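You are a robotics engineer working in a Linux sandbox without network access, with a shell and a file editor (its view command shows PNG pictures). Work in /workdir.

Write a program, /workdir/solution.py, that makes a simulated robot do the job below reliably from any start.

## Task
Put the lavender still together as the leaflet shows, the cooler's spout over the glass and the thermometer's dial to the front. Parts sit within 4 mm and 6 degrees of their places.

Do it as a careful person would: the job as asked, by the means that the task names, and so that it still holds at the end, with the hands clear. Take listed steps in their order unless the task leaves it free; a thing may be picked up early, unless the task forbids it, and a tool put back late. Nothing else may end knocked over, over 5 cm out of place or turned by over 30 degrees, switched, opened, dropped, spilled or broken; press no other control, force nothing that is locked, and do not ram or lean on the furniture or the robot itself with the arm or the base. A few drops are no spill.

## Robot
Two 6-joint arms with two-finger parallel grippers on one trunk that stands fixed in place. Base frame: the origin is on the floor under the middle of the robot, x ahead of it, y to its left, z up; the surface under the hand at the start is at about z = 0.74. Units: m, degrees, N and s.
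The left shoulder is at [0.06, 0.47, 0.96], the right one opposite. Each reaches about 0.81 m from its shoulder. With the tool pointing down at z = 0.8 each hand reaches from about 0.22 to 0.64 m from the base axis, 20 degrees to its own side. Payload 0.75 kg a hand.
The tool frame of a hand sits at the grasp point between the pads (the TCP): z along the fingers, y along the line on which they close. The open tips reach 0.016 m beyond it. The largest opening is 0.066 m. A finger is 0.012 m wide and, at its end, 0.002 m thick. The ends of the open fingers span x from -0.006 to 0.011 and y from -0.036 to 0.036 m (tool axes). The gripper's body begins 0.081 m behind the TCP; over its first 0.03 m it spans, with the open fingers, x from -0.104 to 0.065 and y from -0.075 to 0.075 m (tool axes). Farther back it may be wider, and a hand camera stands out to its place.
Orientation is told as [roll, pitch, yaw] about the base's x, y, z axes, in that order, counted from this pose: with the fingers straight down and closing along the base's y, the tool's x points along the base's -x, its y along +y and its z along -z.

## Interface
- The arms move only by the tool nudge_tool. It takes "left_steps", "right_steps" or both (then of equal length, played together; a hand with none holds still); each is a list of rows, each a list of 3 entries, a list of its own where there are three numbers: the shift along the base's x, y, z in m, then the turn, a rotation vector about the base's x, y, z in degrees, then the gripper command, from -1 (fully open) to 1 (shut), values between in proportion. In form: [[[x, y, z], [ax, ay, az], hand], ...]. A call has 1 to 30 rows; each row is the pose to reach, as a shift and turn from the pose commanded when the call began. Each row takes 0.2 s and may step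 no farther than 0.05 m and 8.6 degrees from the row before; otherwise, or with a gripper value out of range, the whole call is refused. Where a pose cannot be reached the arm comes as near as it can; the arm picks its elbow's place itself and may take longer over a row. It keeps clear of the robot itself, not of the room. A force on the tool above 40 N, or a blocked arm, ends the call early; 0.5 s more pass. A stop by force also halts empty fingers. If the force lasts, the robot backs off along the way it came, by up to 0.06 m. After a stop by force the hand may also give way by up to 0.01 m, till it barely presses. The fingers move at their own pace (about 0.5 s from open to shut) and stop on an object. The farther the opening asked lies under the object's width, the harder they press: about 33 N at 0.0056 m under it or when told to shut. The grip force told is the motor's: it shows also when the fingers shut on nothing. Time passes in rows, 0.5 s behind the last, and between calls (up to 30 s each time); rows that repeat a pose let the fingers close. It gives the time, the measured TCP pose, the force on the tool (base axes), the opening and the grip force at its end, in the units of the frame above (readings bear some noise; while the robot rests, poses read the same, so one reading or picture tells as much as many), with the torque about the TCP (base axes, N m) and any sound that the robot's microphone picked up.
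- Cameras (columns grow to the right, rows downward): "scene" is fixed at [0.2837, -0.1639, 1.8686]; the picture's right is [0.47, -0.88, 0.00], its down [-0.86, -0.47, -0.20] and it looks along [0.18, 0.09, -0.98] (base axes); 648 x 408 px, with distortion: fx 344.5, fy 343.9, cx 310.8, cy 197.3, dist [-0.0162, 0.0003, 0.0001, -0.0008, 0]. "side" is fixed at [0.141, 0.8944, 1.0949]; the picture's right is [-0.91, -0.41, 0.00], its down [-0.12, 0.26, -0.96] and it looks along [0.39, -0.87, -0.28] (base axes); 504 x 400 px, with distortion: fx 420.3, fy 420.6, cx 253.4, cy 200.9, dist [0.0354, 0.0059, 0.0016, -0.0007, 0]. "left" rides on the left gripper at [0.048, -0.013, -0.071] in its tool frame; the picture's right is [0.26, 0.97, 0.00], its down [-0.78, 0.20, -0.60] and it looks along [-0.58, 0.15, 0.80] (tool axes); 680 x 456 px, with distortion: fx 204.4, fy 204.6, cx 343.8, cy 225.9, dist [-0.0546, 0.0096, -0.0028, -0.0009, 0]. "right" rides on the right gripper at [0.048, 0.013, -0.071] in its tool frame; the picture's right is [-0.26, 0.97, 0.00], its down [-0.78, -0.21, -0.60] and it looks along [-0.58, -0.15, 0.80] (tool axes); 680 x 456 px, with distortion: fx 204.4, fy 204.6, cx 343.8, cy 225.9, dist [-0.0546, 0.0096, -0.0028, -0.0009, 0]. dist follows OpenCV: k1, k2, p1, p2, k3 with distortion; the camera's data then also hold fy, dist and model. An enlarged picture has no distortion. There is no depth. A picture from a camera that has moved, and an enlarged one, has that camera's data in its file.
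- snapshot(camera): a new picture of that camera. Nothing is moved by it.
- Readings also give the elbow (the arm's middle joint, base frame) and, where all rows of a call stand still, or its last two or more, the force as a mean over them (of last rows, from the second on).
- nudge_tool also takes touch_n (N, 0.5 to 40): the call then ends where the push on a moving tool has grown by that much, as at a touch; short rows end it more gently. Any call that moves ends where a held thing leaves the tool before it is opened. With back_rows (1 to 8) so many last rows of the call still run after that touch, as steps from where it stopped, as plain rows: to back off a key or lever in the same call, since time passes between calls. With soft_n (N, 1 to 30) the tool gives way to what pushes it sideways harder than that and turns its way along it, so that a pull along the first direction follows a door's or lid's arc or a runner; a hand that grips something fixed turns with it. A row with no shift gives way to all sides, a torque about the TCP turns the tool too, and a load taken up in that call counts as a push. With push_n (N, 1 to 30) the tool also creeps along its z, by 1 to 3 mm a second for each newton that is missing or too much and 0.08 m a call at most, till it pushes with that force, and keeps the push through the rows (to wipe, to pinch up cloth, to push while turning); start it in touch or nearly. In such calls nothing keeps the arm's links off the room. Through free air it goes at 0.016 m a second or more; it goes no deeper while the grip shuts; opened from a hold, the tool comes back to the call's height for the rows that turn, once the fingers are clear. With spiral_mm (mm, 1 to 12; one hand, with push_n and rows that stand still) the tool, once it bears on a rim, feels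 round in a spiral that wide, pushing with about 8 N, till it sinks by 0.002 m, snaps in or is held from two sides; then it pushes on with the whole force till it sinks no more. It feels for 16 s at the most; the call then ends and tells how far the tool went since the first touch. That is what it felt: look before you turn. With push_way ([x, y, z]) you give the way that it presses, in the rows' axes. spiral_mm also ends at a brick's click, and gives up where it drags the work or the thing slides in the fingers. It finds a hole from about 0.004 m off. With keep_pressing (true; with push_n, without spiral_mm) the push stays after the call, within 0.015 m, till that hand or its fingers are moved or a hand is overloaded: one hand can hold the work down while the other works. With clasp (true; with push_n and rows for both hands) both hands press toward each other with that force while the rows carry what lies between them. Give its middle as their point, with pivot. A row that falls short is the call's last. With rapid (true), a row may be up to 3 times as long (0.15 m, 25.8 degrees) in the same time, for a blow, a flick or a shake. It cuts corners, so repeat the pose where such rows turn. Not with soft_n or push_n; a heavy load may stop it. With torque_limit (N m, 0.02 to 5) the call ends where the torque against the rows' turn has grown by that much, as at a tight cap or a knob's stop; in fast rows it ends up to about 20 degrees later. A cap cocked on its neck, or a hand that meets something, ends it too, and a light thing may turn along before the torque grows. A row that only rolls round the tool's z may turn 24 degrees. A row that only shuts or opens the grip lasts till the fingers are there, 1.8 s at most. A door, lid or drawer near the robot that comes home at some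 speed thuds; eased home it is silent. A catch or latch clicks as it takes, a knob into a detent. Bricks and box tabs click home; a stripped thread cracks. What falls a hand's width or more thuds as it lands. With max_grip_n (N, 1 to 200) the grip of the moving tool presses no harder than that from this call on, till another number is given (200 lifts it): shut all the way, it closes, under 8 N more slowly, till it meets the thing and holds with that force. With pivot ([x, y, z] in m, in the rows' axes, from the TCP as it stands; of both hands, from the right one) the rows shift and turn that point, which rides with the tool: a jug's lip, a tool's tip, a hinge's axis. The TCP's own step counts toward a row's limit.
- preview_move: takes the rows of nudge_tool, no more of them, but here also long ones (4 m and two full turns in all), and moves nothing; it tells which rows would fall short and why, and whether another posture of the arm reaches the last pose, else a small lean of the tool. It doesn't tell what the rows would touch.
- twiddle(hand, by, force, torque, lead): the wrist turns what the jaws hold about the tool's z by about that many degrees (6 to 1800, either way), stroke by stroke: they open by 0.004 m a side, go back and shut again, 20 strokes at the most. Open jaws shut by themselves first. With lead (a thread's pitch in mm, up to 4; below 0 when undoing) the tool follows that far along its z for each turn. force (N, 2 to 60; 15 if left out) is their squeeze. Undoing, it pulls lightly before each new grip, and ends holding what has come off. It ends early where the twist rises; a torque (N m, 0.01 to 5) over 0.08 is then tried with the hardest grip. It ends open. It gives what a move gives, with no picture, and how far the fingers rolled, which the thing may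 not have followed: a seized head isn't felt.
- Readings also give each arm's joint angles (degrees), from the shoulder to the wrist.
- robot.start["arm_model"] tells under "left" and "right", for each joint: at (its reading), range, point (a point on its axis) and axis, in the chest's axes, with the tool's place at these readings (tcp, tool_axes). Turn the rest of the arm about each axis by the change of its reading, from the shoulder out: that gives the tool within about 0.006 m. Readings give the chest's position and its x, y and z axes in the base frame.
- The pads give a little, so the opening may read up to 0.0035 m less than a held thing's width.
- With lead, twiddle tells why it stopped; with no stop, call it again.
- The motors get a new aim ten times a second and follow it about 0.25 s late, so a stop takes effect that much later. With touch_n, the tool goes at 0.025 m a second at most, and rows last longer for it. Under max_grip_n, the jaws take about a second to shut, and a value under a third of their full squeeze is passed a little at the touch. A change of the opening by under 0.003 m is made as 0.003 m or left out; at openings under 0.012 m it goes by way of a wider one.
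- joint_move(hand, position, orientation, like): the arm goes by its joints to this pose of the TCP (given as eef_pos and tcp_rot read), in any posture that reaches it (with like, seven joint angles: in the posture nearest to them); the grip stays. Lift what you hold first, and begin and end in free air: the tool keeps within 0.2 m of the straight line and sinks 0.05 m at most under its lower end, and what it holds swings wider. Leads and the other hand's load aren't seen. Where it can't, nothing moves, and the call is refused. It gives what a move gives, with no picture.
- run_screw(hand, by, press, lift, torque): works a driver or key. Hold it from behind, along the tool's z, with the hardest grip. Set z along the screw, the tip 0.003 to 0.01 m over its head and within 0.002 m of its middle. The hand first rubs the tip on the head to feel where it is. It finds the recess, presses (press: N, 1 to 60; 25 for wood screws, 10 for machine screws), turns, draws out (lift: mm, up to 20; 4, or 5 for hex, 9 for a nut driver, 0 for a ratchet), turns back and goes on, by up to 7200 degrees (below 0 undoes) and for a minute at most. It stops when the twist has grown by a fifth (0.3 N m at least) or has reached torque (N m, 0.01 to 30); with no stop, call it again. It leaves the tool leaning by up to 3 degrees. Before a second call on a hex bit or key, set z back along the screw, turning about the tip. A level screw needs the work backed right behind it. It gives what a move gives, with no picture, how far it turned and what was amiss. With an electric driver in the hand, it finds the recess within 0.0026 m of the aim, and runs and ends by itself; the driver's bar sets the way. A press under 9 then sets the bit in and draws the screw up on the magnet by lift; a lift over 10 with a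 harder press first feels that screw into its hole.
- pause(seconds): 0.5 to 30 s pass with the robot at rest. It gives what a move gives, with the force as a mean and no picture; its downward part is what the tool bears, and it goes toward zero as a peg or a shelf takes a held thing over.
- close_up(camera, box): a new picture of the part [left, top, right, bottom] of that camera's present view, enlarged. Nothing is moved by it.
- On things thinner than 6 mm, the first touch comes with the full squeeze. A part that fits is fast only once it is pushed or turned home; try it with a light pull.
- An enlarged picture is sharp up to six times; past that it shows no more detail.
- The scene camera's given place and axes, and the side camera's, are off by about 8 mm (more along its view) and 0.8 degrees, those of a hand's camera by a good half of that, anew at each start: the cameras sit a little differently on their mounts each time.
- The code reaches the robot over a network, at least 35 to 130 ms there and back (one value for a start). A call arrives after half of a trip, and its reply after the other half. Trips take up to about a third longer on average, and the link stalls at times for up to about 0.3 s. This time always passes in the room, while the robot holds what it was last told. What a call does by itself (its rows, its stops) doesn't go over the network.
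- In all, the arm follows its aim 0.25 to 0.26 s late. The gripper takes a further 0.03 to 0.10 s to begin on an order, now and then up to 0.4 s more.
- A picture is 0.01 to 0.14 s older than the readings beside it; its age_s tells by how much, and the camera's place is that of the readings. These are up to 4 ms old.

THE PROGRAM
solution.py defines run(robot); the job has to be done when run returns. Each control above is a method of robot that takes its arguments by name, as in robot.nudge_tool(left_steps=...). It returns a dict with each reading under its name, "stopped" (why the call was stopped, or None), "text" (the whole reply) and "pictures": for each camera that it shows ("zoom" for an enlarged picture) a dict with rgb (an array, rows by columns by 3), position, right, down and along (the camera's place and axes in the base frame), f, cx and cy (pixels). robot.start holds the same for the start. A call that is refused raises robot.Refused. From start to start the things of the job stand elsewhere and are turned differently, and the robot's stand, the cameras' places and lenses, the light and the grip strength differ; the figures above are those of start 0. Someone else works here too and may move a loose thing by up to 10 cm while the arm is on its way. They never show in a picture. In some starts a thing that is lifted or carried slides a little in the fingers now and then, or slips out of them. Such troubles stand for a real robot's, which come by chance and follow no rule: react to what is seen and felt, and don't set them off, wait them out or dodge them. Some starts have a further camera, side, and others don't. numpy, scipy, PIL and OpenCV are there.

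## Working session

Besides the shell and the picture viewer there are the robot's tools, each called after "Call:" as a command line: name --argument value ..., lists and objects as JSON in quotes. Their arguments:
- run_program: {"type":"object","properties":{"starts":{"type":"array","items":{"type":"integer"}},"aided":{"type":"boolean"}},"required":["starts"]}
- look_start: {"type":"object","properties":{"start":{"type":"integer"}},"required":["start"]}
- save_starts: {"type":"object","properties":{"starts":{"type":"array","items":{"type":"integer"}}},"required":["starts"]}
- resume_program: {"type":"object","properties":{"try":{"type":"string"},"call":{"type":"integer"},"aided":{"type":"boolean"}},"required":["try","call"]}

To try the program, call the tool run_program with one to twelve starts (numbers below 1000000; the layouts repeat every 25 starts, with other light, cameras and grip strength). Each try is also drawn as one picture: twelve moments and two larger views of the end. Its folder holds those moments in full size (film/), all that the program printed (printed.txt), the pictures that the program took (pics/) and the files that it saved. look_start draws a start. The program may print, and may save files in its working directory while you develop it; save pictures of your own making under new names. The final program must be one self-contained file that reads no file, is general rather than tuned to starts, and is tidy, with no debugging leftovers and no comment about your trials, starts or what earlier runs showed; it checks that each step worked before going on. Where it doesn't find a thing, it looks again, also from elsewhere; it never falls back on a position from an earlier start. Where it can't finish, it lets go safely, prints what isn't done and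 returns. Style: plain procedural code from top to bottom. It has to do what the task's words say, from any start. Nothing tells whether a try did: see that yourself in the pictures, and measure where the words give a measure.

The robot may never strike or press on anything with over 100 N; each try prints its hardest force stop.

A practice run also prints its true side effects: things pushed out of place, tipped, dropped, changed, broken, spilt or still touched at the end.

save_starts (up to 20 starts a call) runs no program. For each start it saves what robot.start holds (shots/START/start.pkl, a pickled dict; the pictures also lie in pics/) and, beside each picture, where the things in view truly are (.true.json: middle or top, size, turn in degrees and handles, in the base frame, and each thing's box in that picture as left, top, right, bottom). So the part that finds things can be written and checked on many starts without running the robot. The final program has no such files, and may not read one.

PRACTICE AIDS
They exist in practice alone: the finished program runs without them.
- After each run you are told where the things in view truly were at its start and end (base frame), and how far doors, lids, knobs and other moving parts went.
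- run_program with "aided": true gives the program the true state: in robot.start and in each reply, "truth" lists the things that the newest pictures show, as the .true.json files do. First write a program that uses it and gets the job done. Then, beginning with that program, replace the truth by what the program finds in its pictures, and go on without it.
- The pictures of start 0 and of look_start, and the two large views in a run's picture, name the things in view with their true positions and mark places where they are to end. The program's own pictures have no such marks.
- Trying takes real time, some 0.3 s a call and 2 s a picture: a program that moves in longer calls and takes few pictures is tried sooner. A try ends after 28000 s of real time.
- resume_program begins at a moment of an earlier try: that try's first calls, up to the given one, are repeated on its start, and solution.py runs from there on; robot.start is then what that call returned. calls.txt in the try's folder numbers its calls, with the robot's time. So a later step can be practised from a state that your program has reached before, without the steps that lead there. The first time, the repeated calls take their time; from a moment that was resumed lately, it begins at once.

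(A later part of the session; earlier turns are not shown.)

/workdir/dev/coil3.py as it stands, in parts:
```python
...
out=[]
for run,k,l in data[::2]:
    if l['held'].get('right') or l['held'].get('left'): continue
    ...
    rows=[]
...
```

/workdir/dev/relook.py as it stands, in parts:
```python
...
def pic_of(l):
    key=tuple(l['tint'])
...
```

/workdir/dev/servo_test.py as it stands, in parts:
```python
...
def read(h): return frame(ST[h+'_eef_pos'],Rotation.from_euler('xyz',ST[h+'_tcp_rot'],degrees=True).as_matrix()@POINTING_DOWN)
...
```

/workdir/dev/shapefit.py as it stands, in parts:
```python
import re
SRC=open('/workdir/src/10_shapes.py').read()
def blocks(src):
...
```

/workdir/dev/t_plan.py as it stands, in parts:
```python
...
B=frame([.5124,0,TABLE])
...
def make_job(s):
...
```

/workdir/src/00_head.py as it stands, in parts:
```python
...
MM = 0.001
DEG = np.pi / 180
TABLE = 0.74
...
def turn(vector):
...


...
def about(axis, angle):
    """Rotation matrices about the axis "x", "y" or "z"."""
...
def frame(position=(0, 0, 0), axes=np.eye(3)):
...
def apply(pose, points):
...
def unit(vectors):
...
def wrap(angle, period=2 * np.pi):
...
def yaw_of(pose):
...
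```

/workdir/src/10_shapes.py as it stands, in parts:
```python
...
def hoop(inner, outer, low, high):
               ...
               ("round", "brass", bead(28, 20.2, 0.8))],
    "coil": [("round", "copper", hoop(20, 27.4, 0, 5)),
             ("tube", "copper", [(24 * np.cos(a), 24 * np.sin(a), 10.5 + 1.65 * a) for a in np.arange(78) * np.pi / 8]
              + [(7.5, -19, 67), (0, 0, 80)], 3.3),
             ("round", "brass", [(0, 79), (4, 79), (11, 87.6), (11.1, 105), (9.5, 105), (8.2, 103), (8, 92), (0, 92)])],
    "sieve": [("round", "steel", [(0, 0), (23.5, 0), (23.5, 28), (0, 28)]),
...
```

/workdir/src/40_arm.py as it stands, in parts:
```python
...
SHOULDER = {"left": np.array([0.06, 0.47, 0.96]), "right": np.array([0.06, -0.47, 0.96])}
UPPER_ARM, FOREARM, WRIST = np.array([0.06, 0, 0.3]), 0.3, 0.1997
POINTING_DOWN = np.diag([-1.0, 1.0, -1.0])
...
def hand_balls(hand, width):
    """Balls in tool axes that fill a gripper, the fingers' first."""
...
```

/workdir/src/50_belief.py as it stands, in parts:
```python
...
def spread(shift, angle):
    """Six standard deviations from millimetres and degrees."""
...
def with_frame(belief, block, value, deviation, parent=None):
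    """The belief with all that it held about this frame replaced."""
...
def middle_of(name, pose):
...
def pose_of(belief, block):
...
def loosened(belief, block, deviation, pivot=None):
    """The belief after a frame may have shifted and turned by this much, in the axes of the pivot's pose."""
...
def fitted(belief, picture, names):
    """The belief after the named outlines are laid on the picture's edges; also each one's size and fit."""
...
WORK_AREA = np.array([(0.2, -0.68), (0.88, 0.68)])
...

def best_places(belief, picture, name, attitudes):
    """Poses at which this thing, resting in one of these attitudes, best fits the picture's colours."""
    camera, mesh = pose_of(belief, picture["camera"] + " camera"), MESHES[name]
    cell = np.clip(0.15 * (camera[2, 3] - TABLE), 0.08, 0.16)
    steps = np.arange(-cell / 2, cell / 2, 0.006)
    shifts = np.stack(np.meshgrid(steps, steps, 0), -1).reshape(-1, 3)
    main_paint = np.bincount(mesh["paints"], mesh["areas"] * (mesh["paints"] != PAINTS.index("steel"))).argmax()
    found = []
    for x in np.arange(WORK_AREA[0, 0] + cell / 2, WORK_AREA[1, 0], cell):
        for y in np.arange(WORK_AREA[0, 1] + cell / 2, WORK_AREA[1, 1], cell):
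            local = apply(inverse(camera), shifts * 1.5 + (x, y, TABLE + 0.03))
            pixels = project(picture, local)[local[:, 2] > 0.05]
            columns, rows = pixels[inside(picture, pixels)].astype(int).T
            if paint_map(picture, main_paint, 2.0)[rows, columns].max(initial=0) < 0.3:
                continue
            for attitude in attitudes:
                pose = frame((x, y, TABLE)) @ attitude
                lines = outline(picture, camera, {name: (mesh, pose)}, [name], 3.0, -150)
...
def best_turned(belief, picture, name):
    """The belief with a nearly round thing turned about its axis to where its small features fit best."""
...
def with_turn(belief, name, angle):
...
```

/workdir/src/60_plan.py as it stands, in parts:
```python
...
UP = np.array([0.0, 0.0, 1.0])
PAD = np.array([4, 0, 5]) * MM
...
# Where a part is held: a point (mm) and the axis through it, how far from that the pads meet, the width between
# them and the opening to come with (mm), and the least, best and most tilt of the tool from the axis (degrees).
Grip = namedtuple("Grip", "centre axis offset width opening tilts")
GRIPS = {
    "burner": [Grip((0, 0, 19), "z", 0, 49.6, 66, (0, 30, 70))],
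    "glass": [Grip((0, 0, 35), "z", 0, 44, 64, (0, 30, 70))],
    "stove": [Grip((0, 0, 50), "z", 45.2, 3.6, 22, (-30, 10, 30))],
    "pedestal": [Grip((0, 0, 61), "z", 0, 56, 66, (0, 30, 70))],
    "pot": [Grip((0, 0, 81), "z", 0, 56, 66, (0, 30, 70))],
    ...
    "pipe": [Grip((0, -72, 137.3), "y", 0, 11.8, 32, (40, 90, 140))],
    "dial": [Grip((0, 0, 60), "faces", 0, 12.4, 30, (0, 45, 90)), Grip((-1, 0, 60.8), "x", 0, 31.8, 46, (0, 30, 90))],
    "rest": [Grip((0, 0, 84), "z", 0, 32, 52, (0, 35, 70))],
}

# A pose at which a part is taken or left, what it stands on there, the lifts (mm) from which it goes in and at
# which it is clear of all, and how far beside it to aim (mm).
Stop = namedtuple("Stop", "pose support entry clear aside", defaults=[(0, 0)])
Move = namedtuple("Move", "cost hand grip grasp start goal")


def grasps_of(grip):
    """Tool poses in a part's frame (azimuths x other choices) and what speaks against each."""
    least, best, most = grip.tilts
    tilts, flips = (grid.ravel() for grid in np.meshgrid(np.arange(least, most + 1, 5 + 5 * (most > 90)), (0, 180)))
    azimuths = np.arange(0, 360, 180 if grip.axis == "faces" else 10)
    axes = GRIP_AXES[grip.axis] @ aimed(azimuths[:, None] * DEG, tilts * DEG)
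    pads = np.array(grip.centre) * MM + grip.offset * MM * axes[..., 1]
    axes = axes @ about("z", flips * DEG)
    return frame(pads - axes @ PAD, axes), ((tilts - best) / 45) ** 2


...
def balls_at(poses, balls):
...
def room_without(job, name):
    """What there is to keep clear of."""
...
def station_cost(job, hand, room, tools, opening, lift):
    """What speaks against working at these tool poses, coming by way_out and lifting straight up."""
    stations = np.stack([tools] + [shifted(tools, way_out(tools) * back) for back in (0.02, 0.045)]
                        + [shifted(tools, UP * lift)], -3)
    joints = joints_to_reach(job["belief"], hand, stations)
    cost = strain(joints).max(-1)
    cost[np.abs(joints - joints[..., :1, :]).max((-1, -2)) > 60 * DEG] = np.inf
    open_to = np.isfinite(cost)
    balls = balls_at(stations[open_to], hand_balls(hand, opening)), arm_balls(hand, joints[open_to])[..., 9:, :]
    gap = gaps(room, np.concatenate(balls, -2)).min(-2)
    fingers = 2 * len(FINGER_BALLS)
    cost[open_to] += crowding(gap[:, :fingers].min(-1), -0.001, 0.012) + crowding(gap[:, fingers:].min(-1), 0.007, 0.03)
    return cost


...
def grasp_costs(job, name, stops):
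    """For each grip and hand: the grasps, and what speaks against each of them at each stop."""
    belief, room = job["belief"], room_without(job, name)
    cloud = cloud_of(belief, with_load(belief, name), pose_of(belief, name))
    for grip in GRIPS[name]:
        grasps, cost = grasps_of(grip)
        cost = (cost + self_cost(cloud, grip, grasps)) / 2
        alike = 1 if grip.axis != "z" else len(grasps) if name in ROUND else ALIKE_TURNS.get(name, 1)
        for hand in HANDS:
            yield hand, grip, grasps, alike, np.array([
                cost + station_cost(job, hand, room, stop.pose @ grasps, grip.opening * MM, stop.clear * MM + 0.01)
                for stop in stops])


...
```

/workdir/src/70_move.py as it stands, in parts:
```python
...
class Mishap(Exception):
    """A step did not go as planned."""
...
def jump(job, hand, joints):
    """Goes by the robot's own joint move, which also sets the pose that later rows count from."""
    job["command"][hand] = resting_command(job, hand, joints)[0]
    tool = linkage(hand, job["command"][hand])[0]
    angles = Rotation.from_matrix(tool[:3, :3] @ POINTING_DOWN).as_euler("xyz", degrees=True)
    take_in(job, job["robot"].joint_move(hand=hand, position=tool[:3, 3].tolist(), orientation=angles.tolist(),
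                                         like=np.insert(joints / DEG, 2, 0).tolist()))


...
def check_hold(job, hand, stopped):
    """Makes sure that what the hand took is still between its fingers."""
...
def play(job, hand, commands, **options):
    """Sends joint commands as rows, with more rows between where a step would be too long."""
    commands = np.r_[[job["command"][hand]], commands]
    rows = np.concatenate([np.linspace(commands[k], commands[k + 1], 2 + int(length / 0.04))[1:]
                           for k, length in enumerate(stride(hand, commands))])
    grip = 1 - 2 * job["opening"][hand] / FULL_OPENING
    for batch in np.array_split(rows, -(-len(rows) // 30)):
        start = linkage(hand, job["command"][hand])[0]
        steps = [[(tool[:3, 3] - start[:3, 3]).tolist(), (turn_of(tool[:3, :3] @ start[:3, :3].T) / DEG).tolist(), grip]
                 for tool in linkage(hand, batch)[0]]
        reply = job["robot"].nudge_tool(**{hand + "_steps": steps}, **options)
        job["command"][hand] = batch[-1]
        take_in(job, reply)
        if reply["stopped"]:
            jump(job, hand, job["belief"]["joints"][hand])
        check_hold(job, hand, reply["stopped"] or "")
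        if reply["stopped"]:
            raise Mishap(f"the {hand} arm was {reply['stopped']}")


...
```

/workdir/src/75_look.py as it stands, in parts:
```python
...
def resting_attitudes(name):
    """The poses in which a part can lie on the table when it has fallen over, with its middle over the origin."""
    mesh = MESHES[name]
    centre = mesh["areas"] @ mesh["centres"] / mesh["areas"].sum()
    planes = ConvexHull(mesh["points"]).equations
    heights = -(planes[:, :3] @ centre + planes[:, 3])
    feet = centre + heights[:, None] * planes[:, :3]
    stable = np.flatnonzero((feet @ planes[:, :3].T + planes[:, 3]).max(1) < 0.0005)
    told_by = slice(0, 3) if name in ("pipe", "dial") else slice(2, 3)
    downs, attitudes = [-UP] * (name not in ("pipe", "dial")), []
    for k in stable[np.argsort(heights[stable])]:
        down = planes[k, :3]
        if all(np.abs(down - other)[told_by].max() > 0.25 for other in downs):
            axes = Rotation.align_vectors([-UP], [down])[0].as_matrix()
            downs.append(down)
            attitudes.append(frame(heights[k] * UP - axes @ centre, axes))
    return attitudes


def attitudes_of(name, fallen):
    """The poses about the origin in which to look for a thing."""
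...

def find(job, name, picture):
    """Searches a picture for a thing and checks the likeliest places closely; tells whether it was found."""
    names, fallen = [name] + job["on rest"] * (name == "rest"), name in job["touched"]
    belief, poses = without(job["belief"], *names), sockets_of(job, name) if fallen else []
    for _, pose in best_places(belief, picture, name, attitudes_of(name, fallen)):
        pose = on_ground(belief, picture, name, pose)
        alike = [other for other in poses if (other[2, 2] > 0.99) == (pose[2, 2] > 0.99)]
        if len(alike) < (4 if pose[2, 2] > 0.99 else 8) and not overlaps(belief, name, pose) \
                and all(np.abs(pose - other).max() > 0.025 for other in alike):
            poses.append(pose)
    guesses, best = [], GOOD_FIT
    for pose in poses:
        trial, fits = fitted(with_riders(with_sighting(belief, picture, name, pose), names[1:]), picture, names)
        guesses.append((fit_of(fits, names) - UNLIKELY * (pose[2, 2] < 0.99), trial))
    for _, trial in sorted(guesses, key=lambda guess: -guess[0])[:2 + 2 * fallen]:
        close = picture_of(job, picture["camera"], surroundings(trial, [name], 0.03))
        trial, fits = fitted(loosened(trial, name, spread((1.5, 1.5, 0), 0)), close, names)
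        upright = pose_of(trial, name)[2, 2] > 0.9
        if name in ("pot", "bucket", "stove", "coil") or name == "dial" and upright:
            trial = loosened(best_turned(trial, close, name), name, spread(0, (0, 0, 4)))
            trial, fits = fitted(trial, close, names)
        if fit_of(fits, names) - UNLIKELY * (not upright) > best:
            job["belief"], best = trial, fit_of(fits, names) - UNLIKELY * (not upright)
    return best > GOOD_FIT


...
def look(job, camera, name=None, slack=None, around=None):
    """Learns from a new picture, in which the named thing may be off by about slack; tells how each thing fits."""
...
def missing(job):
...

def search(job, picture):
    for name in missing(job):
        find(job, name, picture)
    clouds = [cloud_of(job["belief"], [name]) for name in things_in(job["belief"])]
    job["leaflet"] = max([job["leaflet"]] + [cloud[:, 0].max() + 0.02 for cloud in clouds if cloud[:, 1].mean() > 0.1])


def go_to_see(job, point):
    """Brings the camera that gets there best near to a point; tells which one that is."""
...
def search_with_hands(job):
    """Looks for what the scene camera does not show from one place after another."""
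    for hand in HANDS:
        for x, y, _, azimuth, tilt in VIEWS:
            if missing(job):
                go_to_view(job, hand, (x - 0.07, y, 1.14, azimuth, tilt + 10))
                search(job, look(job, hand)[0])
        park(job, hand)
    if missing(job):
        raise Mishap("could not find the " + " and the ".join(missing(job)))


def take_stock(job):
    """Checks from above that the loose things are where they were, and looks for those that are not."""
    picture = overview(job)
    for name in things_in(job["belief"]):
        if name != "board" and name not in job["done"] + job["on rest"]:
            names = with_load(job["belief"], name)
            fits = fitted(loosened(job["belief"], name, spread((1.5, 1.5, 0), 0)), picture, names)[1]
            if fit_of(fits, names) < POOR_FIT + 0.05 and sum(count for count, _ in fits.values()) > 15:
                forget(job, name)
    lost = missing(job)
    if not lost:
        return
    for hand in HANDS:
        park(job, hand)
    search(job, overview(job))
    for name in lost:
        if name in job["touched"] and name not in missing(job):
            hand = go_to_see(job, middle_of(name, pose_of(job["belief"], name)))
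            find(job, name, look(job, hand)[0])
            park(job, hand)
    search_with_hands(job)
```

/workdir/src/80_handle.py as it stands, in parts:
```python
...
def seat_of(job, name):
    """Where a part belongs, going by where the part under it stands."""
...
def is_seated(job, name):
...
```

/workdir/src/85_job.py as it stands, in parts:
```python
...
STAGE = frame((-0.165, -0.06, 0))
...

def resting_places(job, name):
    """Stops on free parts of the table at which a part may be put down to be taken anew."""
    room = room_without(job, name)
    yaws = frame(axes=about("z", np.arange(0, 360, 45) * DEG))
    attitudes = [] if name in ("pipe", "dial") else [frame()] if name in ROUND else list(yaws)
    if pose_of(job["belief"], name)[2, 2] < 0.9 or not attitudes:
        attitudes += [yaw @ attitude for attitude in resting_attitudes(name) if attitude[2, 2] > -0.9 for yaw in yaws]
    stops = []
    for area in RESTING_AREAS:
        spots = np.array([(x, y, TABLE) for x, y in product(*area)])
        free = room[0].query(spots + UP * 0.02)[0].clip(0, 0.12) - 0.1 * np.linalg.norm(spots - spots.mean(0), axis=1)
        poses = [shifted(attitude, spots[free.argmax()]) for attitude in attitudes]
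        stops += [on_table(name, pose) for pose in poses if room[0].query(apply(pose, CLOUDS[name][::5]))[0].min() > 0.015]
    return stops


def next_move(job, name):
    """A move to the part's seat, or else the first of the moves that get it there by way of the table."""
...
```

```bash
cd /workdir && python3 - <<'E'
s=open('src/10_shapes.py').read()
a=s.index('    "coil": [');b=s.index('             ("round", "brass", [(0, 79)')
s=s[:a]+'''    "coil": [("round", "copper", hoop(20, 26.8, 0, 5)),
             ("tube", "copper", [(23.3 * np.sin(a), -23.3 * np.cos(a), 8.4 + 1.645 * a)
                                 for a in np.arange(81) * np.pi / 8] + [(10, -15.5, 65), (0, 0, 79.5)], 3.5),
'''+s[b:]
open('src/10_shapes.py','w').write(s)
E
sed -i 's/data\[::2\]/data[int(sys.argv[1])::2]/' dev/coil3.py; (python3 dev/coil3.py 1 > v/o1 &); python3 dev/coil3.py 0; sleep 15; cat v/o1
```

```text
start0 88 [21.  4.  4.  4.] [0.7  0.7  0.69 0.72 0.76 0.74 0.73 0.77 0.84 0.87 0.87 0.86 0.85 0.8  0.77 0.72 0.71 0.72]
start0 90 [ 3. 18. 39. 39.] [0.67 0.69 0.69 0.7  0.75 0.76 0.75 0.78 0.83 0.87 0.86 0.86 0.84 0.77 0.74 0.71 0.69 0.67]
start3 89 [  4.   4. -16.  23.] [0.66 0.68 0.7  0.7  0.71 0.74 0.76 0.79 0.86 0.86 0.86 0.85 0.83 0.77 0.75 0.73 0.69 0.66]
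start5 95 [-16. -16. -16. -16.] [0.69 0.68 0.69 0.68 0.72 0.75 0.81 0.85 0.85 0.85 0.82 0.8  0.78 0.77 0.75 0.74 0.72 0.7 ]
start5 97 [-15. -15. -15. -15.] [0.54 0.54 0.57 0.56 0.62 0.66 0.71 0.73 0.73 0.73 0.71 0.7  0.67 0.64 0.6  0.57 0.55 0.56]
start1 111 [  5. 100.   5.   5.] [0.77 0.77 0.77 0.77 0.78 0.77 0.77 0.76 0.74 0.79 0.79 0.74 0.72 0.76 0.78 0.77 0.78 0.78]
start1 114 [-16. -16. -16. -16.] [0.79 0.78 0.76 0.75 0.76 0.76 0.79 0.82 0.83 0.83 0.83 0.83 0.81 0.8  0.8  0.8  0.79 0.79]
start1 123 [-0. -0. -0. -0.] [0.64 0.71 0.75 0.76 0.78 0.83 0.85 0.86 0.87 0.88 0.85 0.83 0.83 0.8  0.77 0.77 0.72 0.67]
start1 125 [-41.  -1.  -1.  -1.] [0.56 0.59 0.58 0.62 0.71 0.74 0.74 0.75 0.75 0.75 0.72 0.68 0.65 0.62 0.58 0.56 0.56 0.56]
tart22 106 [16. 62.  5.  5.] [0.71 0.72 0.72 0.72 0.72 0.73 0.73 0.73 0.73 0.76 0.78 0.74 0.74 0.74 0.72 0.72 0.72 0.73]
tart22 108 [ 5.  5.  5. 57.] [0.74 0.73 0.72 0.73 0.73 0.7  0.7  0.71 0.75 0.82 0.81 0.75 0.78 0.76 0.76 0.78 0.75 0.74]
start3 102 [ 2.  2. 21.  2.] [0.66 0.65 0.65 0.67 0.68 0.73 0.75 0.8  0.84 0.86 0.85 0.84 0.79 0.77 0.77 0.76 0.67 0.67]
start3 105 [  3.  18. -14.  37.] [0.66 0.65 0.66 0.69 0.67 0.64 0.75 0.8  0.83 0.84 0.8  0.76 0.74 0.71 0.67 0.66 0.64 0.63]
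start3 128 [ -1. -18.  -1. -18.] [0.56 0.57 0.61 0.64 0.62 0.64 0.67 0.7  0.77 0.78 0.72 0.66 0.62 0.54 0.53 0.52 0.53 0.59]
start3 131 [-19.  22. -19.  22.] [0.63 0.61 0.65 0.64 0.63 0.73 0.77 0.79 0.81 0.8  0.78 0.74 0.7  0.66 0.65 0.66 0.62 0.61]
start8 105 [100. -96.   4.   4.] [0.78 0.78 0.77 0.79 0.79 0.8  0.76 0.75 0.73 0.79 0.78 0.78 0.79 0.79 0.8  0.8  0.8  0.79]
start8 107 [79. 79.  5. 13.] [0.79 0.79 0.79 0.8  0.8  0.81 0.79 0.76 0.78 0.81 0.8  0.75 0.79 0.81 0.8  0.8  0.8  0.78]
start8 154 [  3. -54.   3.   3.] [0.73 0.72 0.72 0.73 0.74 0.75 0.77 0.77 0.78 0.79 0.74 0.72 0.74 0.73 0.73 0.71 0.73 0.73]
start8 157 [-18.  -0. -18.  -0.] [0.57 0.58 0.58 0.59 0.7  0.72 0.73 0.78 0.81 0.8  0.79 0.77 0.71 0.69 0.67 0.64 0.62 0.59]
start0 89 [ 4. 19. 19. 19.] [0.7  0.7  0.7  0.73 0.77 0.75 0.72 0.73 0.8  0.86 0.86 0.85 0.84 0.79 0.75 0.71 0.71 0.71]
start0 91 [ 2.  2. 37.  2.] [0.53 0.52 0.53 0.54 0.65 0.69 0.7  0.73 0.78 0.79 0.76 0.75 0.66 0.62 0.6  0.58 0.58 0.55]
start3 88 [-2. 21. 39. 21.] [0.7  0.7  0.7  0.73 0.74 0.74 0.74 0.79 0.85 0.86 0.86 0.86 0.82 0.78 0.77 0.75 0.7  0.69]
start3 90 [-16.   3. -16.   3.] [0.52 0.52 0.51 0.53 0.59 0.68 0.71 0.73 0.79 0.78 0.75 0.73 0.68 0.65 0.62 0.57 0.52 0.51]
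start5 94 [ 21. -17. -17. -17.] [0.67 0.65 0.66 0.71 0.72 0.72 0.79 0.84 0.86 0.86 0.87 0.84 0.78 0.76 0.76 0.74 0.7  0.71]
start5 96 [  3.   3. -15. -15.] [0.67 0.66 0.68 0.68 0.72 0.73 0.8  0.82 0.82 0.84 0.81 0.79 0.79 0.79 0.75 0.71 0.68 0.69]
start1 113 [-16. -16. -16. -16.] [0.8  0.79 0.79 0.77 0.77 0.77 0.79 0.81 0.83 0.82 0.82 0.8  0.8  0.79 0.79 0.8  0.8  0.81]
start1 115 [  3. -32.   3. -14.] [0.81 0.8  0.79 0.76 0.76 0.77 0.77 0.83 0.84 0.85 0.83 0.81 0.8  0.79 0.79 0.79 0.79 0.8 ]
start1 121 [ -2. -18.  -2. -18.] [0.72 0.7  0.69 0.7  0.73 0.73 0.73 0.73 0.74 0.75 0.73 0.74 0.73 0.74 0.73 0.72 0.72 0.72]
start1 124 [-22.  -1. -22.  -1.] [0.68 0.71 0.69 0.7  0.75 0.81 0.83 0.85 0.87 0.85 0.83 0.78 0.8  0.78 0.74 0.71 0.71 0.67]
tart22 107 [ 4. 14. 14. 14.] [0.72 0.71 0.72 0.69 0.71 0.71 0.68 0.66 0.66 0.79 0.78 0.71 0.71 0.69 0.69 0.69 0.7  0.71]
start3 104 [15. 15. 15. 15.] [0.67 0.66 0.66 0.7  0.75 0.75 0.79 0.82 0.85 0.85 0.86 0.84 0.79 0.76 0.77 0.73 0.67 0.67]
start3 106 [-15.  15. -15.  15.] [0.54 0.54 0.54 0.53 0.6  0.63 0.68 0.68 0.72 0.71 0.7  0.66 0.62 0.59 0.56 0.53 0.52 0.51]
start3 130 [1. 1. 1. 1.] [0.63 0.66 0.67 0.73 0.75 0.77 0.81 0.83 0.85 0.85 0.84 0.81 0.79 0.79 0.77 0.71 0.67 0.65]
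start3 132 [2. 2. 2. 2.] [0.53 0.52 0.52 0.51 0.58 0.64 0.65 0.66 0.69 0.69 0.65 0.63 0.59 0.56 0.56 0.52 0.48 0.51]
start8 103 [24. 24. 24. 24.] [0.71 0.71 0.7  0.66 0.72 0.77 0.78 0.79 0.81 0.86 0.87 0.86 0.85 0.82 0.78 0.74 0.73 0.71]
start8 106 [ -98.  -62. -120.  -79.] [0.75 0.77 0.77 0.79 0.79 0.78 0.77 0.75 0.73 0.77 0.78 0.76 0.77 0.78 0.77 0.77 0.76 0.76]
start8 156 [-16.  -1. -16.  25.] [0.64 0.65 0.64 0.68 0.75 0.74 0.76 0.79 0.86 0.85 0.85 0.84 0.77 0.74 0.7  0.68 0.66 0.65]
start8 158 [1. 1. 1. 1.] [0.46 0.47 0.47 0.58 0.65 0.68 0.72 0.75 0.78 0.8  0.73 0.67 0.63 0.6  0.59 0.55 0.51 0.46]
```

```bash
cd /workdir && cat > dev/coil9.py <<'E'
exec(open('dev/relook.py').read().split("if __name__")[0])
data=pickle.load(open('dev/coil_looks.pkl','rb'))
rng=np.random.default_rng(0)
for run,k,l in data[int(sys.argv[1])::2]:
    if l['held'].get('right') or l['held'].get('left') or l['truth']['coil']['foot_top_z'][0]>.75: continue
    P=pic_of(l);b=l['b'];ty=(l['truth']['coil']['yaw']+90)*DEG
    b=with_turn(b,'coil',rng.random()*6.28)
    b=dict(b,cov=b['cov']*0);p=pose_of(b,'coil')
    b=with_frame(b,'coil',p,spread((1.5,1.5,.3),(.2,.2,4)));b=fitted(b,P,['coil'])[0]
    e=lambda t:round(wrap(yaw_of(pose_of(t,'coil'))-ty)/DEG)
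    t=best_turned(b,P,'coil');u=t;es=[]
    for _ in range(3): u=fitted(loosened(u,'coil',spread((.5,.5,0),(0,0,15))),P,['coil'])[0];es.append(e(u))
    print(run[-6:],k,e(t),es,flush=True)
E
(python3 dev/coil9.py 1 > v/o1 &); python3 dev/coil9.py 0; sleep 8; cat v/o1
```

```text
start0 88 29 [29, 30, 29]
start0 90 35 [37, 37, 38]
start3 89 34 [32, 29, 30]
start5 95 -10 [-12, -13, -12]
start5 97 -11 [-8, -5, 0]
start1 111 9 [8, 9, 10]
start1 114 135 [137, 140, 140]
start1 123 4 [1, -1, -2]
start1 125 -3 [0, -1, -1]
tart22 106 3 [7, 9, 9]
tart22 108 62 [62, 61, 64]
start3 102 5 [4, 5, 5]
start3 105 -8 [-9, -8, -7]
start3 128 -22 [-21, -18, -17]
start3 131 -41 [-40, -40, -38]
start8 105 86 [87, 87, 86]
start8 107 6 [7, 7, 8]
start8 154 0 [3, 3, 5]
start8 157 25 [25, 25, 24]
start0 89 37 [37, 38, 39]
start0 91 17 [17, 18, 18]
start3 88 28 [26, 24, 25]
start3 90 7 [5, 5, 4]
start5 94 7 [6, 5, 6]
start5 96 -13 [-11, -10, -8]
start1 113 40 [41, 44, 45]
start1 115 -6 [-4, 0, 1]
start1 121 17 [19, 20, 19]
start1 124 -46 [-45, -45, -45]
tart22 107 14 [11, 10, 9]
start3 104 -11 [-9, -10, -10]
start3 106 22 [18, 16, 15]
start3 130 -45 [-44, -43, -42]
start3 132 1 [3, 3, 5]
start8 103 11 [11, 9, 11]
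start8 106 6 [7, 7, 9]
start8 156 28 [28, 28, 28]
start8 158 0 [1, 1, 1]
```

```bash
cd /workdir && cp -r src old/src017 && python3 - <<'E'
import re
def sub(path,a,b,count=1):
    s=open(path).read();assert a in s,(path,a);open(path,'w').write(s.replace(a,b,count))
# 1. mirror, short rows
sub('src/40_arm.py','UPPER_ARM, FOREARM','COUNTING = {"left": np.array([-1, 1, 1, -1, 1, -1]), "right": np.ones(6)}\nUPPER_ARM, FOREARM')
sub('src/70_move.py','like=np.insert(joints / DEG, 2, 0).tolist()))','like=np.insert(COUNTING[hand] * joints / DEG, 2, 0).tolist()))')
sub('src/70_move.py','''        if reply["stopped"]:
            jump(job, hand, job["belief"]["joints"][hand])
        check_hold(job, hand, reply["stopped"] or "")
        if reply["stopped"]:
            raise Mishap(f"the {hand} arm was {reply['stopped']}")
''','''        short = "out of reach" in reply["text"] or np.abs(job["belief"]["joints"][hand] - batch[-1]).max() > 7 * DEG
        stopped = reply["stopped"] or "short of its aim" * bool(short)
        if stopped:
            jump(job, hand, job["belief"]["joints"][hand])
        check_hold(job, hand, stopped)
        if stopped:
            raise Mishap(f"the {hand} arm was {stopped}")
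''')
# 2. search near the camera only
sub('src/50_belief.py','''def best_places(belief, picture, name, attitudes):
    """Poses at which this thing, resting in one of these attitudes, best fits the picture's colours."""''',
'''def best_places(belief, picture, name, attitudes, area):
    """Poses in an area at which this thing, resting in one of these attitudes, best fits the picture's colours."""''')
sub('src/50_belief.py','''    for x in np.arange(WORK_AREA[0, 0] + cell / 2, WORK_AREA[1, 0], cell):
        for y in np.arange(WORK_AREA[0, 1] + cell / 2, WORK_AREA[1, 1], cell):''','''    for x in np.arange(area[0, 0] + cell / 2, area[1, 0], cell):
        for y in np.arange(area[0, 1] + cell / 2, area[1, 1], cell):''')
sub('src/75_look.py','def find(job, name, picture):','def find(job, name, picture, area):')
sub('src/75_look.py','attitudes_of(name, fallen)):\n        pose = on_ground','attitudes_of(name, fallen), area):\n        pose = on_ground')
sub('src/75_look.py','''def search(job, picture):
    for name in missing(job):
        find(job, name, picture)''','''def area_around(point, radius):
    return np.clip([point[:2] - radius, point[:2] + radius], *WORK_AREA)


def search(job, picture, area=WORK_AREA):
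    for name in missing(job):
        find(job, name, picture, area)''')
sub('src/75_look.py','''                search(job, look(job, hand)[0])''','''                search(job, look(job, hand)[0], area_around(pose_of(job["belief"], hand + " tool")[:3, 3], 0.3))''')
sub('src/75_look.py','''            hand = go_to_see(job, middle_of(name, pose_of(job["belief"], name)))
            find(job, name, look(job, hand)[0])
''','''            place = middle_of(name, pose_of(job["belief"], name))
            hand = go_to_see(job, place)
            find(job, name, look(job, hand)[0], area_around(place, 0.04))
''')
# 7. stability
sub('src/75_look.py','''    planes = ConvexHull(mesh["points"]).equations
    heights = -(planes[:, :3] @ centre + planes[:, 3])
    feet = centre + heights[:, None] * planes[:, :3]
    stable = np.flatnonzero((feet @ planes[:, :3].T + planes[:, 3]).max(1) < 0.0005)
''','''    hull = ConvexHull(mesh["points"] - centre)
    normals, heights = hull.equations[:, :3], -hull.equations[:, 3]
    rocked = unit(normals[:, None] + np.array(list(product((-0.25, 0, 0.25), repeat=3))))
    balanced = (heights[:, None] * normals @ normals.T - heights).max(1) < 0.0005
    stable = np.flatnonzero(balanced & ((rocked @ hull.points[hull.vertices].T).max(-1).min(1) > heights - 0.0006))
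''')
sub('src/75_look.py','down = planes[k, :3]','down = normals[k]')
E
python3 - <<'E'
exec(open('/workdir/dev/base.py').read())
for n in STEPS:
    t=time.time();A=resting_attitudes(n);print(n,[((-a[2,:3]).round(2).tolist()) for a in A],round(time.time()-t,2))
E
grep -n "find(" dev/*.py | head
```

```text
burner [[0.31, -0.57, 0.76], [0.77, 0.63, -0.0]] 0.01
glass [[-0.47, 0.88, -0.01], [0.0, -0.0, 1.0]] 0.0
stove [[0.0, -0.0, 1.0], [0.96, 0.29, -0.0]] 0.0
pedestal [[-0.63, -0.77, -0.0], [0.0, -0.0, 1.0]] 0.0
pot [[0.0, -0.0, 1.0], [0.75, 0.4, 0.52]] 0.02
bucket [[-0.47, 0.88, -0.05], [0.0, -0.0, 1.0], [-0.95, -0.18, 0.26]] 0.01
column [[0.0, -0.0, 1.0], [0.96, 0.29, -0.0]] 0.01
coil [[0.56, -0.83, 0.01]] 0.0
sieve [[-0.88, 0.47, -0.0], [-0.41, 0.78, 0.47]] 0.0
dome [[0.73, 0.39, 0.57], [0.24, 0.79, -0.57], [-0.91, -0.28, -0.3], [0.0, -0.0, 1.0]] 0.01
pipe [[-1.0, -0.03, 0.07], [1.0, -0.03, 0.07]] 0.0
dial [[-1.0, 0.0, -0.0], [1.0, -0.0, 0.0], [-0.0, -0.94, -0.34], [0.0, 0.94, -0.34], [0.0, 0.29, 0.96], [-0.0, -0.29, 0.96]] 0.0
```

```bash
cd /workdir && python3 - <<'E'
def sub(path,a,b,count=1):
    s=open(path).read();assert a in s,(path,a);open(path,'w').write(s.replace(a,b,count))
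P='src/60_plan.py'
sub(P,'''# them and the opening to come with (mm), and the least, best and most tilt of the tool from the axis (degrees).
Grip = namedtuple("Grip", "centre axis offset width opening tilts")''','''# them and the opening to come with (mm), the least, best and most tilt of the tool from the axis (degrees), and
# how far short of the point the pads stay (mm).
Grip = namedtuple("Grip", "centre axis offset width opening tilts short", defaults=[0])''')
sub(P,'''    "dial": [Grip((0, 0, 60), "faces", 0, 12.4, 30, (0, 45, 90)), Grip((-1, 0, 60.8), "x", 0, 31.8, 46, (0, 30, 90))],
    "rest": [Grip((0, 0, 84), "z", 0, 32, 52, (0, 35, 70))],
}
''','''    "dial": [Grip((0, 0, 60), "faces", 0, 12.4, 30, (0, 45, 90)), Grip((-1, 0, 60.8), "x", 0, 31.8, 46, (0, 30, 90))],
    "rest": [Grip((0, 0, 84), "z", 0, 32, 52, (0, 35, 70))],
}
FALLEN_GRIPS = {
    "stove": [Grip((0, 0, 7), "z", 45.2, 3.6, 22, (150, 170, 210))],
    "pedestal": [Grip((0, 0, 9), "z", 0, 56, 66, (50, 130, 180))],
    "pot": [Grip((0, 0, 81), "z", 27.2, 1.5, 20, (-60, 0, 60))],
    "coil": [Grip((0, 0, 45), "z", 0, 53, 66, (20, 50, 130))],
    "sieve": [Grip((0, 0, 16), "z", 0, 47, 64, (20, 50, 180))],
    "pipe": [Grip((0, 0, 116), "z", 0, 17.8, 36, (20, 50, 90)), Grip((0, -170, 60), "z", 0, 11.8, 30, (20, 50, 90))],
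    "dial": [Grip((side * 6.8, 0, 60.8), "x", 0, 31.8, 46, (40 - 50 * side, 90 - 60 * -side, 140 - 50 * side))
             for side in (-1, 1)],
}
''')
sub(P,'''    "dial": [Grip((side * 6.8, 0, 60.8), "x", 0, 31.8, 46, (40 - 50 * side, 90 - 60 * -side, 140 - 50 * side))
             for side in (-1, 1)],
''','''    "dial": [Grip((-6.8, 0, 60.8), "x", 0, 31.8, 46, (0, 30, 70)), Grip((6.8, 0, 60.8), "x", 0, 31.8, 46, (110, 150, 180))],
''')
sub(P,'''def grasps_of(grip):''','''def is_upright(belief, name):
    return pose_of(belief, name)[2, 2] > 0.9


def grips_for(belief, name):
    """A part that has fallen over may be taken from any side, and with the very tips of the fingers."""
    if is_upright(belief, name):
        return GRIPS[name]
    grips = [grip if grip.offset or name == "pipe" else grip._replace(tilts=(20, 50, 180)) for grip in GRIPS[name][:1]]
    grips += FALLEN_GRIPS.get(name, [])
    return grips + [grip._replace(short=6.5) for grip in grips if grip.width < 25 and not grip.offset]


def grasps_of(grip):''')
sub(P,'return frame(pads - axes @ PAD, axes), ((tilts - best) / 45) ** 2','return frame(pads - axes @ (PAD + UP * grip.short * MM), axes), ((tilts - best) / 45) ** 2 + 0.2 * grip.short')
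sub(P,'    for grip in GRIPS[name]:\n        grasps, cost','    for grip in grips_for(belief, name):\n        grasps, cost')
sub(P,'''    open_to = np.isfinite(cost)
    balls = balls_at(stations[open_to], hand_balls(hand, opening)), arm_balls''','''    balls = hand_balls(hand, opening)
    cost[(tools[..., 2, :3] @ balls[:, :3].T + tools[..., 2, 3:] - balls[:, 3]).min(-1) < TABLE - 0.001] = np.inf
    open_to = np.isfinite(cost)
    balls = balls_at(stations[open_to], balls), arm_balls''')
J='src/85_job.py'
s=open(J).read();a=s.index('def resting_places');b=s.index('    stops = []\n    for area in')
s=s[:a]+'''def resting_places(job, name):
    """Stops at which a part may be put down to be taken anew: free parts of the table, or the seat with a wrong turn."""
    room, seat = room_without(job, name), seat_of(job, name)
    yaws = frame(axes=about("z", np.arange(0, 360, 40) * DEG))
    attitudes = [] if name in ("pipe", "dial") else [frame()] if name in ROUND else list(yaws)
    if not is_upright(job["belief"], name):
        attitudes += [yaw @ attitude for attitude in resting_attitudes(name) for yaw in yaws
                      if attitude[2, 2] > -0.9 and (name != "dial" or abs(attitude[2, 0]) > 0.9)]
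'''+s[b:].replace('    stops = []\n','    stops = [seat._replace(pose=seat.pose @ yaw) for yaw in yaws[1:] if name == "dial"]\n',1)
open(J,'w').write(s)
E
cat > dev/t_fallen.py <<'E'
exec(open('dev/t_plan.py').read().split("if __name__")[0])
rng=np.random.default_rng(int(sys.argv[1]))
for n in sys.argv[3:]:
  A=resting_attitudes(n)
  for k in range(int(sys.argv[2])):
    s=int(rng.integers(25));job,T=make_job(s)
    for m in STEPS:
        if m==n: break
        job['belief']=with_frame(job['belief'],m,seat_of(job,m).pose,np.zeros(6));job['done'].append(m)
    home=pose_of(job['belief'],n)[:3,3]
    if n=='dial':
        job['belief']=with_frame(job['belief'],'rest',B@STAGE,np.zeros(6));home=(B@STAGE)[:3,3]+(0,.046,0)
    if n=='pipe': home=home+pose_of(job['belief'],n)[:3,:3]@(0,-.08,0)
    job['on rest']=[x for x in job['on rest'] if x!=n];room=room_without(job,n)
    a=A[k%min(len(A),4)]
    while True:
        c=home+(np.array([.53,0,0])-home)*rng.uniform(0,.5)+rng.normal(0,.04,3);c[2]=TABLE
        pose=frame(c,about('z',rng.uniform(0,6.28)))@a
        if room[0].query(apply(pose,CLOUDS[n]))[0].min()>.004 and not(abs(c[0]-.5124)<.09 and abs(c[1])<.16): break
    job['belief']=with_frame(job['belief'],n,pose,np.zeros(6));t=time.time();out=[]
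    for j in range(5):
        if is_seated(job,n): break
        m=next_move(job,n)
        if m is None: out.append('NONE');break
        out.append('%s%.1f g%d/%d>%s'%(m.hand[0],m.cost,m.grip.width,m.grip.short,m.goal.support or 'up%.1f'%m.goal.pose[2,2]))
        job['belief']=with_frame(job['belief'],n,m.goal.pose,np.zeros(6))
    print(n,s,(c[:2]/MM).round(),'down',(-pose[2,:3]).round(1),'top az %.0f'%(np.arctan2(pose[1,2],pose[0,2])/DEG),out,'OK' if is_seated(job,n) else 'FAIL','%.0fs'%(time.time()-t),flush=True)
E
(timeout 560 python3 dev/t_fallen.py 1 8 dial pipe > v/o1 2>&1 &); timeout 560 python3 dev/t_fallen.py 1 6 sieve coil glass burner; cat v/o1
```

```text
Traceback (most recent call last):
  File "/workdir/dev/t_fallen.py", line 1, in <module>
    exec(open('dev/t_plan.py').read().split("if __name__")[0])
    ~~~~^^^^^^^^^^^^^^^^^^^^^^^^^^^^^^^^^^^^^^^^^^^^^^^^^^^^^^
  File "<string>", line 1
    exec(open('dev/t_fit.py').read().split("
                                           ^
SyntaxError: unterminated string literal (detected at line 1)Traceback (most recent call last):
  File "/workdir/dev/t_fallen.py", line 1, in <module>
    exec(open('dev/t_plan.py').read().split("if __name__")[0])
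    ~~~~^^^^^^^^^^^^^^^^^^^^^^^^^^^^^^^^^^^^^^^^^^^^^^^^^^^^^^
  File "<string>", line 1
    exec(open('dev/t_fit.py').read().split("
                                           ^
SyntaxError: unterminated string literal (detected at line 1)
```

```bash
cd /workdir && sed -i "1s/.*/exec(open('dev\/t_plan.py').read().split('\\\\nif __name__')[0])/" dev/t_fallen.py && head -1 dev/t_fallen.py; (timeout 560 python3 dev/t_fallen.py 1 8 dial pipe > v/o1 2>&1 &); timeout 560 python3 dev/t_fallen.py 1 6 sieve coil glass burner; cat v/o1
```

```text
exec(open('dev/t_plan.py').read().split('\nif __name__')[0])
sieve 11 [ 530. -299.] down [-0.9  0.5 -0. ] top az -56 ['r3.8 g11/0>column'] OK 28s
sieve 12 [ 452. -260.] down [-0.4  0.8  0.5] top az 29 ['r7.9 g47/0>column'] OK 20s
sieve 20 [ 484. -400.] down [-0.9  0.5 -0. ] top az -160 ['r3.9 g11/0>up1.0', 'l1.5 g11/0>column'] OK 13s
sieve 13 [ 538. -334.] down [-0.4  0.8  0.5] top az -141 ['r8.5 g47/0>column'] OK 15s
sieve 12 [ 333. -315.] down [-0.9  0.5 -0. ] top az -108 ['r3.6 g11/0>up1.0', 'l1.5 g11/0>column'] OK 15s
sieve 12 [ 380. -347.] down [-0.4  0.8  0.5] top az 38 ['r6.2 g47/0>column'] OK 13s
coil 9 [ 468. -221.] down [ 0.6 -0.8  0. ] top az -34 ['r4.0 g22/6>bucket'] OK 27s
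coil 15 [ 393. -230.] down [ 0.6 -0.8  0. ] top az -114 ['r3.4 g22/0>up1.0', 'r0.9 g22/0>bucket'] OK 21s
coil 14 [ 420. -314.] down [ 0.6 -0.8  0. ] top az -170 ['r4.0 g22/0>up1.0', 'r1.1 g22/0>bucket'] OK 18s
coil 12 [ 560. -287.] down [ 0.6 -0.8  0. ] top az 45 ['r1.9 g53/0>up-0.0', 'l4.0 g22/0>up1.0', 'r1.7 g22/0>bucket'] OK 60s
coil 11 [ 554. -259.] down [ 0.6 -0.8  0. ] top az 117 ['r5.4 g53/0>up1.0', 'r0.9 g22/0>bucket'] OK 21s
coil 5 [ 541. -197.] down [ 0.6 -0.8  0. ] top az 8 ['r10.5 g22/0>up1.0', 'r0.9 g22/0>bucket'] OK 21s
glass 14 [ 561. -387.] down [-0.5  0.9 -0. ] top az -14 ['r3.3 g44/0>up0.0', 'r2.7 g44/0>board'] OK 7s
glass 9 [ 526. -285.] down [ 0. -0.  1.] top az -99 ['NONE'] FAIL 3s
glass 14 [ 548. -294.] down [-0.5  0.9 -0. ] top az 6 ['r5.1 g44/0>up0.0', 'r2.7 g44/0>board'] OK 8s
glass 9 [ 592. -366.] down [ 0. -0.  1.] top az -171 ['r12.3 g44/0>up0.0', 'l4.4 g44/0>up1.0', 'r0.7 g44/0>board'] OK 7s
glass 22 [ 547. -346.] down [-0.5  0.9 -0. ] top az -139 ['r4.8 g44/0>board'] OK 4s
glass 3 [ 697. -333.] down [ 0. -0.  1.] top az -70 ['NONE'] FAIL 3s
burner 17 [564. 291.] down [ 0.3 -0.6  0.8] top az 155 ['l6.2 g49/0>up0.0', 'l5.1 g49/0>board'] OK 8s
burner 15 [639. 264.] down [ 0.8  0.6 -0. ] top az 26 ['l4.7 g49/0>up0.0', 'l4.8 g49/0>board'] OK 8s
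burner 9 [630. 213.] down [ 0.3 -0.6  0.8] top az 5 ['l16.8 g49/0>up-0.8', 'r6.7 g49/0>up0.0', 'l4.5 g49/0>board'] OK 13s
burner 13 [642. 338.] down [ 0.8  0.6 -0. ] top az 88 ['l8.0 g49/0>board'] OK 5s
burner 0 [595. 407.] down [ 0.3 -0.6  0.8] top az 154 ['l5.0 g49/0>up0.0', 'l4.8 g49/0>board'] OK 6s
burner 1 [649. 365.] down [ 0.8  0.6 -0. ] top az -54 ['l4.3 g49/0>up0.0', 'l4.3 g49/0>board'] OK 9s
dial 11 [389.  72.] down [-1.  0. -0.] top az -166 ['l5.0 g31/0>pipe', 'l2.2 g12/0>pipe'] OK 25s
dial 12 [396.  15.] down [ 1. -0.  0.] top az -77 ['l6.6 g31/0>pipe'] OK 36s
dial 21 [319.  23.] down [-0.  -0.9 -0.3] top az -31 ['l3.6 g12/0>pipe'] OK 26s
dial 4 [399.   7.] down [-0.   0.9 -0.3] top az -127 ['l5.6 g12/6>pipe', 'l1.5 g31/0>pipe'] OK 23s
dial 12 [312. 101.] down [-1.  0. -0.] top az 38 ['l6.0 g31/0>pipe', 'l2.2 g12/0>pipe'] OK 28s
dial 0 [405.  12.] down [ 1. -0.  0.] top az -50 ['l9.4 g31/0>pipe'] OK 42s
dial 4 [397. -19.] down [-0.  -0.9 -0.3] top az 130 ['l12.3 g12/6>pipe', 'l2.2 g12/0>pipe'] OK 37s
dial 18 [309.  61.] down [-0.   0.9 -0.3] top az -52 ['l3.3 g12/0>pipe', 'l1.5 g31/0>pipe'] OK 24s
pipe 11 [ 705. -139.] down [-1.  -0.   0.1] top az 71 ['NONE'] FAIL 7s
pipe 0 [ 557. -263.] down [ 1.  -0.   0.1] top az -9 ['r5.8 g11/6>dome'] OK 7s
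pipe 10 [ 609. -131.] down [-1.  -0.   0.1] top az -45 ['NONE'] FAIL 7s
pipe 4 [ 575. -178.] down [ 1.  -0.   0.1] top az -25 ['r6.1 g11/6>dome'] OK 13s
pipe 21 [ 578. -267.] down [-1.  -0.   0.1] top az 144 ['NONE'] FAIL 7s
pipe 22 [ 610. -227.] down [ 1.  -0.   0.1] top az -20 ['r6.5 g11/6>dome'] OK 8s
pipe 24 [ 567. -207.] down [-1.  -0.   0.1] top az 95 ['NONE'] FAIL 7s
pipe 5 [ 659. -135.] down [ 1.  -0.   0.1] top az 170 ['r13.1 g11/6>up-0.1', 'r7.6 g11/6>dome'] OK 21s
```

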